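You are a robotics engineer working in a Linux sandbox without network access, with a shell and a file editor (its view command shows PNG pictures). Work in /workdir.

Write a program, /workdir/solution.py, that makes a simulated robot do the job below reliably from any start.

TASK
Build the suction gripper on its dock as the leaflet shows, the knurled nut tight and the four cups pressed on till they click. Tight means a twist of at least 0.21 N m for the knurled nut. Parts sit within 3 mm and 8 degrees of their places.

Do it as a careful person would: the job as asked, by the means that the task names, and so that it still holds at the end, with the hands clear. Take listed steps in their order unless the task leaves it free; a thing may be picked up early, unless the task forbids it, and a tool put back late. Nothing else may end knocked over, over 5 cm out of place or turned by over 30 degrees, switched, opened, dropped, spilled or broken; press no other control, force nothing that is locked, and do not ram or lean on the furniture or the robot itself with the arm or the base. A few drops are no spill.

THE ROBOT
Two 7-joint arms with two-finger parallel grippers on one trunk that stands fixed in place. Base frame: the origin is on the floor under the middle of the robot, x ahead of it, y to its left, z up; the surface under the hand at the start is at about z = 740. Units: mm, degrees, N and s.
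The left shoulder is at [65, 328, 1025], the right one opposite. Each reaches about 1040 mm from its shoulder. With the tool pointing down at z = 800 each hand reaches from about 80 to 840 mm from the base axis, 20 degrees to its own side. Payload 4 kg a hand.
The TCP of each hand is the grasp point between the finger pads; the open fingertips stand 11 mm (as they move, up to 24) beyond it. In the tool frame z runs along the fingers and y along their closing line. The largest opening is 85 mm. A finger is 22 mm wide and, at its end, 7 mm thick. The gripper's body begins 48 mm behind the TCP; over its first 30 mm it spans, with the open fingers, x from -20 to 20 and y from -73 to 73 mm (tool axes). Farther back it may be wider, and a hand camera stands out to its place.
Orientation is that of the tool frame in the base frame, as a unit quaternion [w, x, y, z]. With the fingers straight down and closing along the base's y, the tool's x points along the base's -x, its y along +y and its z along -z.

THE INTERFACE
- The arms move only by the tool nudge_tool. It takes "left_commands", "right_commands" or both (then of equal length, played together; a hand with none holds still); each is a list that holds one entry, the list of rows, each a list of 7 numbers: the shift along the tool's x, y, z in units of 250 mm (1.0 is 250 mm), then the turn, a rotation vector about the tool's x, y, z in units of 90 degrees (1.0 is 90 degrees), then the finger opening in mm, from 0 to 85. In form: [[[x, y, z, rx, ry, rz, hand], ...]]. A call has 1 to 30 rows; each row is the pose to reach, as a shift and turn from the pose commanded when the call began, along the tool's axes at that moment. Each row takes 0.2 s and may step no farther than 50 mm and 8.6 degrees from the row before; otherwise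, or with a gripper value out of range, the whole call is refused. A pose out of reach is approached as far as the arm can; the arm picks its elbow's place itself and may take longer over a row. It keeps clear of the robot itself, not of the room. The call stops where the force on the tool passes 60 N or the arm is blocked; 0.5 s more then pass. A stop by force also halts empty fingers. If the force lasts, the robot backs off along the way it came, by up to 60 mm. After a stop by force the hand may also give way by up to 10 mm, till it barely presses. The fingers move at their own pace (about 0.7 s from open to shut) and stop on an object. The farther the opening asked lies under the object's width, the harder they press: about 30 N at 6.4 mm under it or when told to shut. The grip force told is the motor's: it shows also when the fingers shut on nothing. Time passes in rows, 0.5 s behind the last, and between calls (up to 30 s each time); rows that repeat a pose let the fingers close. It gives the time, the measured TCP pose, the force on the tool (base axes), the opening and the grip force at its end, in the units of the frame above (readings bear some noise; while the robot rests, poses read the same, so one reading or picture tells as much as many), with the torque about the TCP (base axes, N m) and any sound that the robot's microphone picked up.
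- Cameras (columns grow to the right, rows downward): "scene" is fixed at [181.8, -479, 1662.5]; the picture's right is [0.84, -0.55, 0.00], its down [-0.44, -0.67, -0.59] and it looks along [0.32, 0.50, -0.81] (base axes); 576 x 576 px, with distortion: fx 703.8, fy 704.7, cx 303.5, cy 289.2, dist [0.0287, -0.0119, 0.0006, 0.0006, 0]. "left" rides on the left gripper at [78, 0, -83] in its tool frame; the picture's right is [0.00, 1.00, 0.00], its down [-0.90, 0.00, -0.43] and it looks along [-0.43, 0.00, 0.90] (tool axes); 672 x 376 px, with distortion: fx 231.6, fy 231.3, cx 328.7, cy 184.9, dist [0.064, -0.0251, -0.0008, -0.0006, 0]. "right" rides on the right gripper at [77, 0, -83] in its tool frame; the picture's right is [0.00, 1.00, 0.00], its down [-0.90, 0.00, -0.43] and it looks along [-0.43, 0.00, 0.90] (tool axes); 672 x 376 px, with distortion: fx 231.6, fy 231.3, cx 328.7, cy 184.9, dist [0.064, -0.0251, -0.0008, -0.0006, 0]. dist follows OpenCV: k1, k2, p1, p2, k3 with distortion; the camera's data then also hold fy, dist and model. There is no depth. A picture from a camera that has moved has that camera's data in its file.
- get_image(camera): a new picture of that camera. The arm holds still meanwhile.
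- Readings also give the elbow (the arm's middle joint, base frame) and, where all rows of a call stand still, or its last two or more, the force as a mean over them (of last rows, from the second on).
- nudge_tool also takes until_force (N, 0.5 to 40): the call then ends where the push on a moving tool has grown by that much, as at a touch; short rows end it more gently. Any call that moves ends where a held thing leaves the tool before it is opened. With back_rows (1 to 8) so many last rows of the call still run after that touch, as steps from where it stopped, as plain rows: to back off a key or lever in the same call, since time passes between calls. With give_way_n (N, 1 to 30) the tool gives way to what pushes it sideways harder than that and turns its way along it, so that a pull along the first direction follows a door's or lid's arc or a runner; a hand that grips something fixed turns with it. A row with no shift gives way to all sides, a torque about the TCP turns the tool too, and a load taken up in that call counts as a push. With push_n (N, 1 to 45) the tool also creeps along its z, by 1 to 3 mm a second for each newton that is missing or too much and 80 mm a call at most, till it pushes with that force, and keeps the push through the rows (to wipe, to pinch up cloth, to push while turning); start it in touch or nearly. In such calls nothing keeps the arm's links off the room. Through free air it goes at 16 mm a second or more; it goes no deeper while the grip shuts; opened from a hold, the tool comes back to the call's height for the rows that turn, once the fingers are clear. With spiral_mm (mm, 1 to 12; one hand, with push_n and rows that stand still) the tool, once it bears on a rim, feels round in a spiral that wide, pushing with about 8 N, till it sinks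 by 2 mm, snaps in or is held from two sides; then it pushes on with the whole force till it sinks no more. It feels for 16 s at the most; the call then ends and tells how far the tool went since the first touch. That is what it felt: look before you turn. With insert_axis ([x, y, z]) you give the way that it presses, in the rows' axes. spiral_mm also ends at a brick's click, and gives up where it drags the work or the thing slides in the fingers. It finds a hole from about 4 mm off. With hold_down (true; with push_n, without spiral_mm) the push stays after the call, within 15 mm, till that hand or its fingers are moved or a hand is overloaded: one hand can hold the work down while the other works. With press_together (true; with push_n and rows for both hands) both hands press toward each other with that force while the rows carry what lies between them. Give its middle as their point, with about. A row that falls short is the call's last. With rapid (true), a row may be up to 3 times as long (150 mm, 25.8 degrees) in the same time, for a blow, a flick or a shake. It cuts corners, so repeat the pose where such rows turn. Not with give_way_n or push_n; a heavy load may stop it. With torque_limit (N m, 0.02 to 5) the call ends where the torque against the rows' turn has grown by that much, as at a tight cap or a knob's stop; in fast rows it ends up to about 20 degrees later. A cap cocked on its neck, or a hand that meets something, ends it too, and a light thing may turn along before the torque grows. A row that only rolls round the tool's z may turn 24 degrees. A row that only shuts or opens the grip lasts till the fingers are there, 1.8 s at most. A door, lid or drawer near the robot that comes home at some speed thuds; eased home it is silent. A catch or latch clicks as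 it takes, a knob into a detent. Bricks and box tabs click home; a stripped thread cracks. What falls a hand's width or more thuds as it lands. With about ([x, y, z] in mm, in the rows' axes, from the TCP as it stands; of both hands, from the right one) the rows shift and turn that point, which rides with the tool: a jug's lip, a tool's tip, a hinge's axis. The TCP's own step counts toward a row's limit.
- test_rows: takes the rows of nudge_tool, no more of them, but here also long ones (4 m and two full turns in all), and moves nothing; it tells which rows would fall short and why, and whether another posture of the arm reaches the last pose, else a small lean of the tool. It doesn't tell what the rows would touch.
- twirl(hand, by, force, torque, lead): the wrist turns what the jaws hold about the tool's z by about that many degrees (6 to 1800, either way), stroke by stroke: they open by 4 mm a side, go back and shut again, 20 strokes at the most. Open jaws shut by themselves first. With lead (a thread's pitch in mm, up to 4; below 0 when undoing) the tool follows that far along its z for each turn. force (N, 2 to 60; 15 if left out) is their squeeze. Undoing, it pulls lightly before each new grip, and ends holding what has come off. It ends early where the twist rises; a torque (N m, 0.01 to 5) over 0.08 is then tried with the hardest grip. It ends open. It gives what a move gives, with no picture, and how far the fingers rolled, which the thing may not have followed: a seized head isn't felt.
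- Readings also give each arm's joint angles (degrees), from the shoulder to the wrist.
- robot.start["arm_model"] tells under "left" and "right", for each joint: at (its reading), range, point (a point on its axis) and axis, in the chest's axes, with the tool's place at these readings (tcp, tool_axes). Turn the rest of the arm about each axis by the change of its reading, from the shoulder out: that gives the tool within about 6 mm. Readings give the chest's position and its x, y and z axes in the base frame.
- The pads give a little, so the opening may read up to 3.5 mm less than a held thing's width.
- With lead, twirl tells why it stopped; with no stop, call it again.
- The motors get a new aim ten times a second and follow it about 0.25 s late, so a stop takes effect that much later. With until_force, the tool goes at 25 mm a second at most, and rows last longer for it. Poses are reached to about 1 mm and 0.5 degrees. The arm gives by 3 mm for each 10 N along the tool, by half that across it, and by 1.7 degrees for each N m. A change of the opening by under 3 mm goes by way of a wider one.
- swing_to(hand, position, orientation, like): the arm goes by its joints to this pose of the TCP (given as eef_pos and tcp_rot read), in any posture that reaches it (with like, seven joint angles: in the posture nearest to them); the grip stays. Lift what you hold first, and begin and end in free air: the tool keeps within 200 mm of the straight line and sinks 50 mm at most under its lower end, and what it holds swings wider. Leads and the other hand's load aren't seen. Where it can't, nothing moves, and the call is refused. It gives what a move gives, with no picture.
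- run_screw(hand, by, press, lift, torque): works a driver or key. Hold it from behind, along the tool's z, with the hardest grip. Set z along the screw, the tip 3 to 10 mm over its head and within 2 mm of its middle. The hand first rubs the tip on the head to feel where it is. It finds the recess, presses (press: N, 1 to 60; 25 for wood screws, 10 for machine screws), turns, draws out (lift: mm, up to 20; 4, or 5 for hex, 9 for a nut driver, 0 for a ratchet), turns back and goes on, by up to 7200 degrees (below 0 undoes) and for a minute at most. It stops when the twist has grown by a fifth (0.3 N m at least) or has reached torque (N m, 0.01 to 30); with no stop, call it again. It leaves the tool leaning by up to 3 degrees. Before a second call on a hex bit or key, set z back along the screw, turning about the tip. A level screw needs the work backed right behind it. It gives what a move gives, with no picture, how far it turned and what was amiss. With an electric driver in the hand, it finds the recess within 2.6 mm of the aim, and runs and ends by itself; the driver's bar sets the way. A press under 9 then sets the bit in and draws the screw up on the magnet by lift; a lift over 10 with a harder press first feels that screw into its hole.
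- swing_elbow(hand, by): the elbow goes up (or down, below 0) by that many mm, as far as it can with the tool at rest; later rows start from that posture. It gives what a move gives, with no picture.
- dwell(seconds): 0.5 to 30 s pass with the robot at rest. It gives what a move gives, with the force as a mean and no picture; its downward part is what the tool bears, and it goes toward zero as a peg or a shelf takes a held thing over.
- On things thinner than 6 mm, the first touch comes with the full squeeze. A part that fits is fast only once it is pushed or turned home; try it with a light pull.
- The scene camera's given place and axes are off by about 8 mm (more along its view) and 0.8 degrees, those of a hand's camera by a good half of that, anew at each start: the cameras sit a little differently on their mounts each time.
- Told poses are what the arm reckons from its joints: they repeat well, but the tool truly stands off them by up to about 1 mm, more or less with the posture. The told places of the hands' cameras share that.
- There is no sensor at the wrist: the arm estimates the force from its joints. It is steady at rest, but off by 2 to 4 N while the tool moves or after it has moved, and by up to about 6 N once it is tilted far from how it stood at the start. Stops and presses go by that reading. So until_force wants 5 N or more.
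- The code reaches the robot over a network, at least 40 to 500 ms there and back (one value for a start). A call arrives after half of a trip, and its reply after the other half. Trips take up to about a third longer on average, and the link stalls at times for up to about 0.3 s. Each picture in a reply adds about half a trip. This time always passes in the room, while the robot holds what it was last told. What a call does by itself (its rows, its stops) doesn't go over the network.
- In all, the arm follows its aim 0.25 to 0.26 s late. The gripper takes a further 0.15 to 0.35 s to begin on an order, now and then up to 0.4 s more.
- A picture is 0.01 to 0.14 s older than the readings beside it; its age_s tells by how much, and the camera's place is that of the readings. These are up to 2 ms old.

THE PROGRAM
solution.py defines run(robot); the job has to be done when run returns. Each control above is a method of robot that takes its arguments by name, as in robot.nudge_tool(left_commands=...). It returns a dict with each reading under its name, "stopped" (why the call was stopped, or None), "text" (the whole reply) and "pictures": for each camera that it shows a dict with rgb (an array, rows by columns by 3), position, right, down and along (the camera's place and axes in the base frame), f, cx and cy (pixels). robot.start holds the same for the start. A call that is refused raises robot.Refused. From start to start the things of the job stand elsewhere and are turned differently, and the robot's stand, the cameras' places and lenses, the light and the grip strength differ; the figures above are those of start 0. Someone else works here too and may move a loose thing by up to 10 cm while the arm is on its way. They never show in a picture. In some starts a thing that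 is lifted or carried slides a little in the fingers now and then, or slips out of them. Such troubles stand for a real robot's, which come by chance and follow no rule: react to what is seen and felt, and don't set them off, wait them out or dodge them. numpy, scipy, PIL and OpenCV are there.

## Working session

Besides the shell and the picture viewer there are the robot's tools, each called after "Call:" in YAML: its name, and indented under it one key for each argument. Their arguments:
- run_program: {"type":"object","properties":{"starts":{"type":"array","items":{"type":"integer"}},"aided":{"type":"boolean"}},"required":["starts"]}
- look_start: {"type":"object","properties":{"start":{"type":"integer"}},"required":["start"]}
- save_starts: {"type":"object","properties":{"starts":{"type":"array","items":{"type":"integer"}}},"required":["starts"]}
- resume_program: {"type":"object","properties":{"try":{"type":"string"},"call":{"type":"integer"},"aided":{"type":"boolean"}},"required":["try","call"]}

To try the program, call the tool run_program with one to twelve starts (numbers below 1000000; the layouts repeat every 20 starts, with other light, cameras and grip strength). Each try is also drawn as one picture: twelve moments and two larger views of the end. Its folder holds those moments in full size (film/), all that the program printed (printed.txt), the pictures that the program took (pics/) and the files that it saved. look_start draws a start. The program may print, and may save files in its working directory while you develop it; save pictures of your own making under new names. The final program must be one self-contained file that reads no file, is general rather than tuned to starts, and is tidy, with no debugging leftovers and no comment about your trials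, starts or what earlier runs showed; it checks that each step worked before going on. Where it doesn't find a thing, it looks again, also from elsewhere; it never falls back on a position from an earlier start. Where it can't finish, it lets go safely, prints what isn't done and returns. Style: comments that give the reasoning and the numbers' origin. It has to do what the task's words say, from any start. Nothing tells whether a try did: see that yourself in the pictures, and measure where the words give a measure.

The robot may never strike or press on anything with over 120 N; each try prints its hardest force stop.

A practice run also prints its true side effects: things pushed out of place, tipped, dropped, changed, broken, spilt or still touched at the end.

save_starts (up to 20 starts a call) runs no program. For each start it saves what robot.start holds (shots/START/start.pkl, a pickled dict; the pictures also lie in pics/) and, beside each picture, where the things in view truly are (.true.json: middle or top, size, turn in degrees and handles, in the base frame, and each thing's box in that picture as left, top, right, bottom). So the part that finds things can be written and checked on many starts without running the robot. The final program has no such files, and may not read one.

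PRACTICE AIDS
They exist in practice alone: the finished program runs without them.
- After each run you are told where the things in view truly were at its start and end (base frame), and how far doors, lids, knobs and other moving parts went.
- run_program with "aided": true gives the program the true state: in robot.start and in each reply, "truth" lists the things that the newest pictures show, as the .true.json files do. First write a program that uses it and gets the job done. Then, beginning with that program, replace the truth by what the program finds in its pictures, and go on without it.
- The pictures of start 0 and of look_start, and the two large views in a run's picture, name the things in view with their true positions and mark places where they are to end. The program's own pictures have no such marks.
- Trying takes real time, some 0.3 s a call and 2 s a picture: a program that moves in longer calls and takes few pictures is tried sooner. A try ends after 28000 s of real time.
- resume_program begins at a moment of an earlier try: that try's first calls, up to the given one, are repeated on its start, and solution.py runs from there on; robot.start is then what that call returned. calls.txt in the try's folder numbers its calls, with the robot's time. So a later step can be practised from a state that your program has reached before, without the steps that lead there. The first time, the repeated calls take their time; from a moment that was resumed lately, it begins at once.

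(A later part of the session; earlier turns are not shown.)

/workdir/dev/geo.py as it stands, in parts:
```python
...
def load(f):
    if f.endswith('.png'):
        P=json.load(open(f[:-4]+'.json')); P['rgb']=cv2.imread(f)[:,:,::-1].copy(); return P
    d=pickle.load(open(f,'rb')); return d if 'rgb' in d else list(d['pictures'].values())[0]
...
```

View /workdir/tmp/m.png

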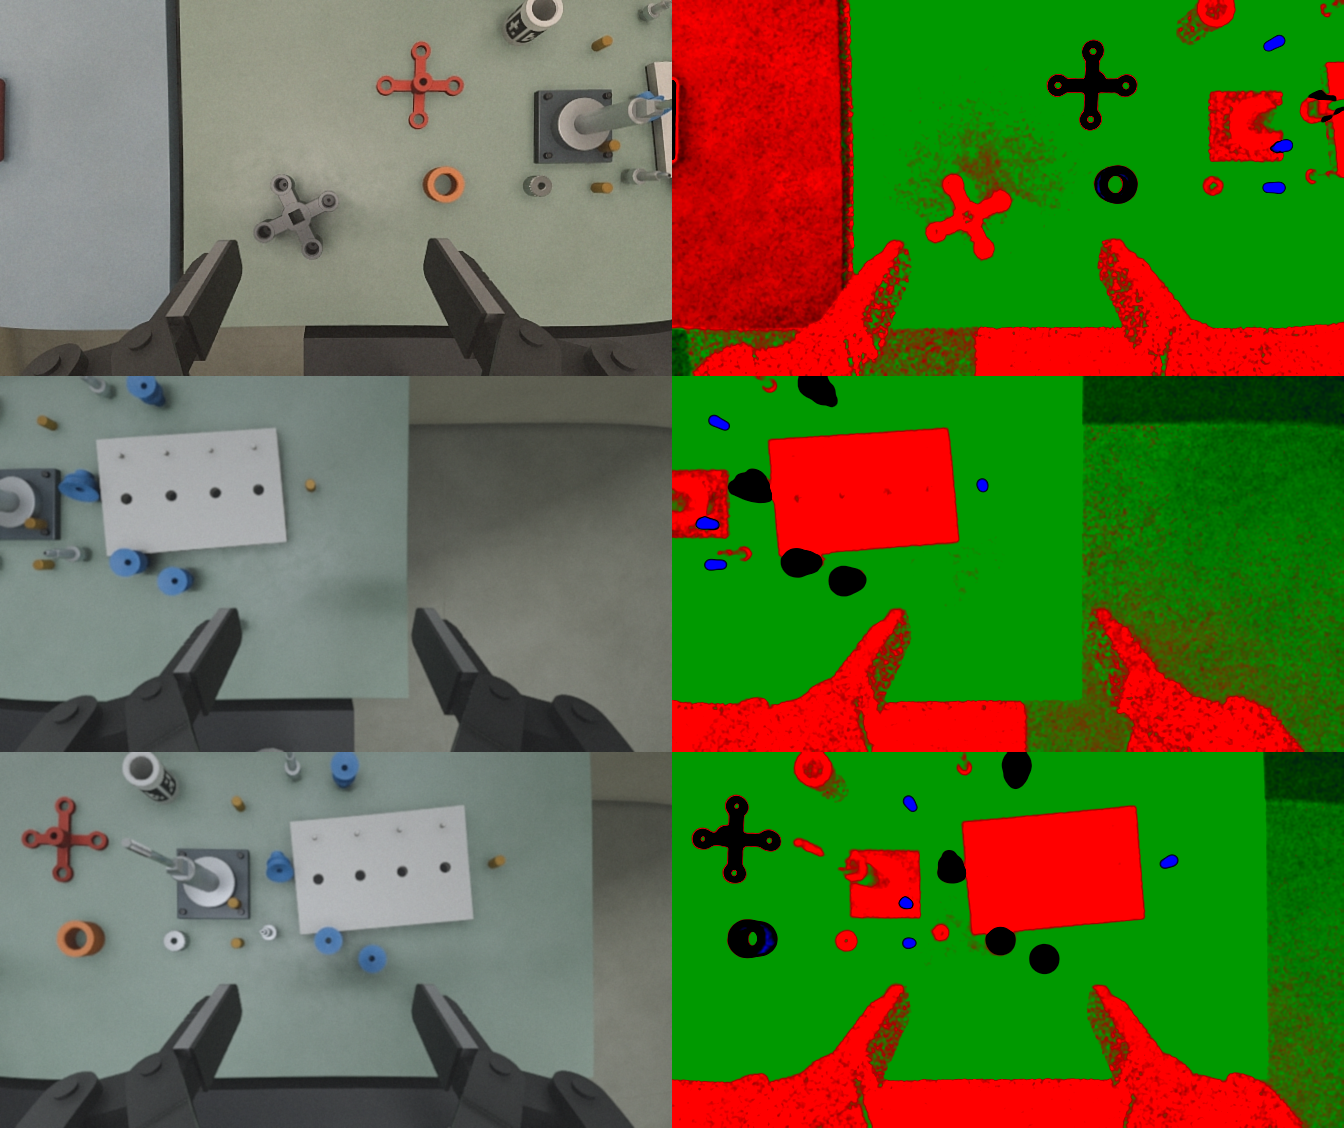

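```bash
cd /workdir && cat dev/t2.py dev/t3.py; python3 - <<'E'
import pickle
d=pickle.load(open('/workdir/shots/0/start.pkl','rb'))
print(d.keys()); print(d['arm_model']['left']); print({k:v for k,v in d['pictures']['left'].items() if k!='rgb'}); print(d['left_tcp_rot'],d['left_eef_pos'])
E
cat runs/007_start0/printed.txt | cut -c1-260 | head -70
```

```text
def locate(L,kind,p,yaw=0):
    v=L.look(); pl=lambda x:Pose(np.array(p,float)+x[:3],turn(Z,yaw+x[3]))
    x,s=fit_edges([v],SHAPES[kind],pl,[3,3,0.3,2],reaches=(4,3,2,1.5,1)); print(kind,v.name,x,round(s,2)); return pl(x)
def pick(L,kind,p,yaw,hyaw,tipz,width,extra=14):
    R=pointing(hyaw); e=fingertips(width)
    L.move(Pose(at_height(L.pose.p,980),L.pose.R),Pose(at_height(p,980),R),Pose(at_height(p,740+SHAPES[kind].height+50),R),gap=width+extra,rest=1)
    P=locate(L,kind,(*p,740),yaw)
    if kind in('manifold','retainer'): R=pointing(hyaw+P.yaw-yaw)
    G=Pose(at_height(P.p,740+tipz+e),R)
    L.move(G.shifted(25*Z),G,rest=1); say(L,'at'); L.grip(0); say(L,'grip')
    held=L.measured().inverse()*P
    L.move(Pose(at_height(G.p,980),R)); return held
def inhand(L,kind,held):
    v=L.look(); m=SHAPES[kind].middle
    pl=lambda x:v.hand*Pose(held(m)+x[:3],turn_by([0,x[3],x[4]])@held.R)*Pose(-m)
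    x,s=fit_edges([v],SHAPES[kind],pl,[1,0.5,0.5,2,1]); print(' in hand',v.name,x,round(s,2))
def run(robot):
    L=Arm(robot,'left'); L.mount=Pose((4.55,6.12,4.45),turn_by((0.09,-0.24,-0.25)))
    D=Pose((486.55,150.1,740),turn(Z,-0.12)); vs=[]
    for yaw in (0,90):
        L.move(Pose(D((0,0,200))+25*towards(yaw),pointing(yaw)),rest=2); vs.append(L.look())
    pl=lambda x:Pose(D((0,0,88))+x[:3],turn(Z,x[3])); x,s=fit_edges(vs,SHAPES['manifold'],pl,[2,2,1,2]); print('man',x,s)
    for v in vs: print(fit_edges([v],SHAPES['manifold'],pl,[2,2,.3,1]))
    M=pl(x)
    for kind,p,yaw,hyaw,tipz,w,at,seat,start,end in [('filter',(409,83),0,45,9,16,PORTS[2],5,36,25),('filter',(649,-41),0,0,9,16,PORTS[0],5,36,25),
        ('stem',(354,157),0,0,18,14,PORTS[2],24,36,22),('stem',(632,110),0,70,18,14,PORTS[0],24,36,22),('retainer',(592,257),-36,9,7,28,(0,0,0),40,78,38),('nut',(384,216),0,30,3,31,(0,0,0),58,77,68)]:
        held=pick(L,kind,p,yaw,hyaw,tipz,w)
        G=Pose(M(at),turn(Z,M.yaw if kind=='retainer' else 0))*held.inverse()
        L.move(Pose(at_height(G.p,980),G.R),G.shifted((start+15)*Z),G.shifted(start*Z),rest=1); inhand(L,kind,held)
        print(' before',M.local((L.pose*held).p)-at)
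        L.move(G.shifted(end*Z),pace=2,until_force=6); say(L,'touch'); print(' bottom',M.local((L.measured()*held).p)-at)
        L.look()
        if kind=='nut':
            for k in range(2):
                L.reply=robot.twirl(hand='left',by=1800,force=15,torque=0.35,lead=1.5); say(L,'twirl'); print(L.reply['text'][-400:]); L.look()
            L.gap=L.opening
        else: L.grip(w+10); say(L,'open')
        L.move(Pose(at_height(G.p,940),L.pose.R),rest=1); L.look()
def locate(L,kind,p,yaw=0):
    v=L.look(); pl=lambda x:Pose(np.array(p,float)+x[:3],turn(Z,yaw+x[3]))
    x,s=fit_edges([v],SHAPES[kind],pl,[3,3,0.3,2],reaches=(4,3,2,1.5,1)); print(kind,v.name,x,round(s,2)); return pl(x)
def pick(L,kind,p,yaw,hyaw,tipz,width,extra=14):
    R=pointing(hyaw); e=fingertips(width)
    L.move(Pose(at_height(L.pose.p,980),L.pose.R),Pose(at_height(p,980),R),Pose(at_height(p,740+SHAPES[kind].height+50),R),gap=width+extra,rest=1)
    P=locate(L,kind,(*p,740),yaw)
    if kind in('manifold','retainer'): R=pointing(hyaw+P.yaw-yaw)
    G=Pose(at_height(P.p,740+tipz+e),R)
    L.move(G.shifted(25*Z),G,rest=1); say(L,'at'); L.grip(0); say(L,'grip')
    held=L.measured().inverse()*P
    L.move(Pose(at_height(G.p,980),R)); return held
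def inhand(L,kind,held):
    v=L.look(); m=SHAPES[kind].middle
    pl=lambda x:v.hand*Pose(held(m)+x[:3],turn_by([0,x[3],x[4]])@held.R)*Pose(-m)
    x,s=fit_edges([v],SHAPES[kind],pl,[1,0.5,0.5,2,1]); print(' in hand',v.name,x,round(s,2))
def run(robot):
    L=Arm(robot,'left'); L.mount=Pose((4.55,6.12,4.45),turn_by((0.09,-0.24,-0.25)))
    D=Pose((486.55,150.1,740),turn(Z,-0.12)); vs=[]
    def ret():
        v=L.look(); pl=lambda x:Pose(D((0,0,128.5))+x[:3],turn(Z,x[3]))
        x,s=fit_edges([v],SHAPES['retainer'],pl,[1,1,.5,4],reaches=(6,4,3,2,1.5,1)); print('ret',v.name,x,round(s,2))
        p2=lambda x:Pose(D((0,0,146))+x[:3]); print(' nut',fit_edges([v],SHAPES['nut'],p2,[.3,.3,4],reaches=(6,4,3,2,1.5,1)))
        return pl(x)
    for k in range(3):
        L.reply=robot.twirl(hand='left',by=1080,force=15,torque=0.35,lead=1.5); say(L,'twirl'); print(L.reply['text'][:100],'...',L.reply['text'][-150:].split('1.0]]')[-1]); M=ret()
        if L.reply['fingers rolled']<500: break
    L.gap=L.opening
    L.move(Pose(at_height(L.pose.p,950),L.pose.R),rest=2); M=ret()
    for p,hyaw,at,off in [((378,-112),0,PORTS[2],0),((612,47),-40,PORTS[0],1.2)]:
        held=pick(L,'cup',p,0,hyaw,20,41)
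        G=Pose(M(at)+off*Y,np.eye(3))*held.inverse()
        L.move(Pose(at_height(G.p,980),G.R),G.shifted(50*Z),G.shifted(37*Z),rest=2); inhand(L,'cup',held)
        for f in ((6,12,20,30) if off==0 else (6,)):
            L.move(G.shifted(15*Z),pace=1.5,until_force=f); say(L,'touch'); print(' bottom',M.local((L.measured()*held).p)-at)
            inhand(L,'cup',held)
        L.grip(55); say(L,'open')
        L.move(Pose(at_height(G.p,970),L.pose.R),rest=1); v=L.look()
        pl=lambda x:Pose(M(at)+22*Z+x[:3],turn_by([x[3],x[4],0])); print('cup',fit_edges([v],SHAPES['cup'],pl,[.5,.5,5,3,3],reaches=(8,6,4,3,2,1.5,1)))
        if off:
            L.grip(8); L.move(Pose(at_height(M(at),740+200+24),L.pose.R))
            for f in (6,12,20,30):
                L.move(Pose(at_height(M(at),740+175+24),L.pose.R),pace=1.5,until_force=f); say(L,'press')
            L.move(Pose(at_height(G.p,970),L.pose.R),rest=3,gap=55); v=L.look(); print('cup',fit_edges([v],SHAPES['cup'],pl,[.5,.5,5,3,3],reaches=(8,6,4,3,2,1.5,1)))
dict_keys(['stopped', 'text', 't', 'left_eef_pos', 'left_tcp_rot', 'left_force', 'left_moment', 'left_finger_gap', 'left_finger_force', 'left_joint angles', 'left_elbow', 'right_eef_pos', 'right_tcp_rot', 'right_force', 'right_moment', 'right_finger_gap', 'right_finger_force', 'right_joint angles', 'right_elbow', 'chest position', 'chest axes', 'pictures', 'arm_model'])
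{'at': [116.79, -35.26, 58.9, 89.28, 31.15, 107.87, 127.17], 'range': [[-175.0, 175.0], [-126.0, 126.0], [-175.0, 175.0], [2.0, 145.0], [-175.0, 175.0], [-117.0, 117.0], [-175.0, 175.0]], 'point': [[60.0, 330.0, -128.4], [64.8, 327.6, 0.0], [125.2, 433.1, 171.8], [175.0, 539.0, 346.7], [290.4, 379.0, 414.2], [351.5, 298.8, 446.8], [351.1, 298.2, 279.4]], 'axis': [[0.0, 0.0, -1.0], [0.8927, -0.4507, 0.0], [0.2602, 0.5153, 0.8166], [0.7763, 0.3913, -0.4943], [0.5775, -0.7559, 0.3084], [0.7952, 0.6064, -0.0026], [-0.0011, -0.003, -1.0]], 'slides': [False, False, False, False, False, False, False], 'tcp': [351.0, 297.8, 137.4], 'tool_axes': [[-1.0, -0.0028, 0.0011], [-0.0028, 1.0, -0.003], [-0.0011, -0.003, -1.0]]}
{'position': array([ 272.4,  298.3, 1244.3]), 'right': array([-0.0021,  1.    , -0.0033]), 'down': array([0.9034, 0.0033, 0.4286]), 'along': array([ 0.4287, -0.002 , -0.9034]), 'f': 231.6, 'cx': 328.7, 'cy': 184.9, 'fy': 231.3, 'dist': array([ 0.064 , -0.0251, -0.0008, -0.0006,  0.    ]), 'model': 'radial', 'age_s': 0.037}
[-0.001, -0.002, 1.0, -0.002] [351.0, 297.9, 1162.1]
man [-0.44  0.07  0.48 -0.18] 0.5855423808097839
(array([-0.52,  0.07,  0.3 , -0.2 ]), 0.5897780656814575)
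(array([-0.46,  0.05,  0.37, -0.17]), 0.5763687491416931)
filter v003 [ 0.21  0.38 -0.06  0.  ] 0.65
at t=105.7 [410.64  83.97 776.07] F [-1.3  1.4  6.5] gap 30.4 0.0 None 
grip t=107.2 [410.74  83.77 776.27] F [-1.9  0.9  7.6] gap 16.0 30.0 None 
 in hand v004 [-0.4   0.64  0.03 -1.33 -0.01] 0.29
 before [ 0.42  0.25 35.29]
touch t=114.5 [435.34 150.43 889.8 ] F [-0.7 -0.1  1.4] gap 16.0 29.7 None 
 bottom [-0.23 -0.27 24.98]
open t=116.2 [435.54 150.52 890.5 ] F [-0.9 -0.2  1.6] gap 25.6 0.0 None 
filter v007 [-0.64 -0.06 -0.    0.  ] 0.63
at t=124.7 [648.79 -41.24 773.06] F [ 0.6 -0.3  0.9] gap 29.6 0.0 None 
grip t=126.0 [648.79 -41.24 773.16] F [ 0.9 -0.3  1.2] gap 16.0 30.0 None 
 in hand v008 [-0.34  0.29 -0.09  1.96  0.  ] 0.46
 before [-0.02 -0.5  35.32]
touch t=134.7 [539.25 149.61 886.86] F [ 0.3 -0.5  0.1] gap 16.0 29.2 None 
 bottom [ 0.7  -0.29 25.21]
open t=136.4 [539.15 150.31 887.76] F [ 0.3 -0.1  0.2] gap 25.6 0.0 None 
stem v011 [-0.49 -0.71  0.04 -0.  ] 0.62
at t=144.5 [354.21 156.39 782.6 ] F [ 0.6 -0.3 -0.6] gap 27.5 0.0 None 
grip t=145.8 [353.71 156.79 782.4 ] F [-0.3 -0.1 -0.6] gap 14.1 29.5 None 
 in hand v012 [ 0.26 -0.31  0.01  0.67 -0.  ] 0.47
 before [-0.44  0.17 36.43]
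touch t=153.4 [434.44 150.84 893.36] F [-0.3  1.2  3.3] gap 14.1 29.8 None 
 bottom [ 0.31  0.26 22.52]
open t=155.2 [434.23 150.61 892.89] F [0.3 1.2 1.7] gap 23.7 0.1 None 
stem v015 [ 0.06 -0.2   0.07 -0.  ] 0.64
at t=164.0 [632.17 109.92 782.  ] F [-0.5 -1.  -0.2] gap 27.5 0.0 None 
grip t=165.4 [632.07 109.82 783.3 ] F [-0.1 -1.7  2. ] gap 14.1 29.9 None 
 in hand v016 [ 0.14  0.45 -0.02  0.85  0.01] 0.47
 before [-0.51 -0.5  35.5 ]
touch t=173.0 [537.5  149.8  894.41] F [ 0.2 -1.1 -0.2] gap 14.1 30.0 None 
 bottom [-0.09 -0.08 22.7 ]
open t=174.7 [537.25 149.88 893.76] F [ 0.  -1.1  0.1] gap 23.7 0.0 None 
retainer v019 [-0.38 -0.32 -0.01  0.32] 0.69
at t=183.5 [592.06 256.76 770.88] F [-0.3 -0.4  0.4] gap 41.6 0.0 None 
grip t=184.8 [591.96 256.66 770.78] F [-0.4 -0.5  0.4] gap 28.0 29.5 None 
 in hand v020 [ 0.37  0.55 -0.74  0.55  0.02] 0.73
 before [-0.89  0.89 77.84]
touch t=195.9 [486.39 150.23 898.8 ] F [ 0.  -0.8  2.6] gap 28.0 29.8 None 
 bottom [ 0.09 -0.07 39.54]
open t=197.6 [486.57 150.12 897.82] F [-0.1 -0.4  0.4] gap 38.4 0.0 None 
nut v023 [ 0.29 -0.67 -0.02  0.  ] 0.62
at t=205.1 [384.31 214.89 766.66] F [0.6 0.6 0.9] gap 45.1 0.0 None 
grip t=206.9 [384.41 214.89 766.76] F [0.8 0.8 0.8] gap 30.7 29.3 None 
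 in hand v024 [-0.41  0.44  0.21 -0.73 -0.  ] 0.69
 before [ 1.06 -0.05 77.4 ]
touch t=214.0 [486.54 150.13 923.26] F [1.7 1.8 0. ] gap 30.7 29.7 None 
 bottom [ 0.32  0.4  68.  ]
twirl t=280.7 [486.71 150.96 917.15] F [-0.6  0.5  1.9] gap 46.7 0.0 None {'fingers rolled': 980.0, 'strokes': 6}
, 1.0, 0.0, 0.0]
right_force: [2.2, -2.2, -0.1]
right_mean force: [2.01, -1.96, -0.15]
right_moment: [0.33, 0.33, 0.17]
right_finger_gap: 85.1
right_finger_force: 0.0
right_joint angles: [-10.1, 1.3, 12.9, 104.7, -0.3, 74.1, 23.1]
right_elbow: [69.2, -337.1, 1445.0]
chest position: [-0.1, -0.2, 1024.7]
chest axes: [[1.0, 0.0, 0.0], [0.0, 1.0, 0.0], [0.0, 0.0, 1.0]]
fingers rolled: 980.0
strokes: 6
twirl t=341.8 [486.38 151.04 915.17] F [-1.2  0.9  0.4] gap 46.4 0.0 None {'fingers rolled': 720.0, 'strokes': 5}
1.0, 0.0, 0.0]
right_force: [-0.3, 0.3, -0.4]
right_mean force: [-0.05, -0.02, -0.52]
right_moment: [-0.07, 0.09, 0.04]
right_finger_gap: 85.1
right_finger_force: 0.0
```

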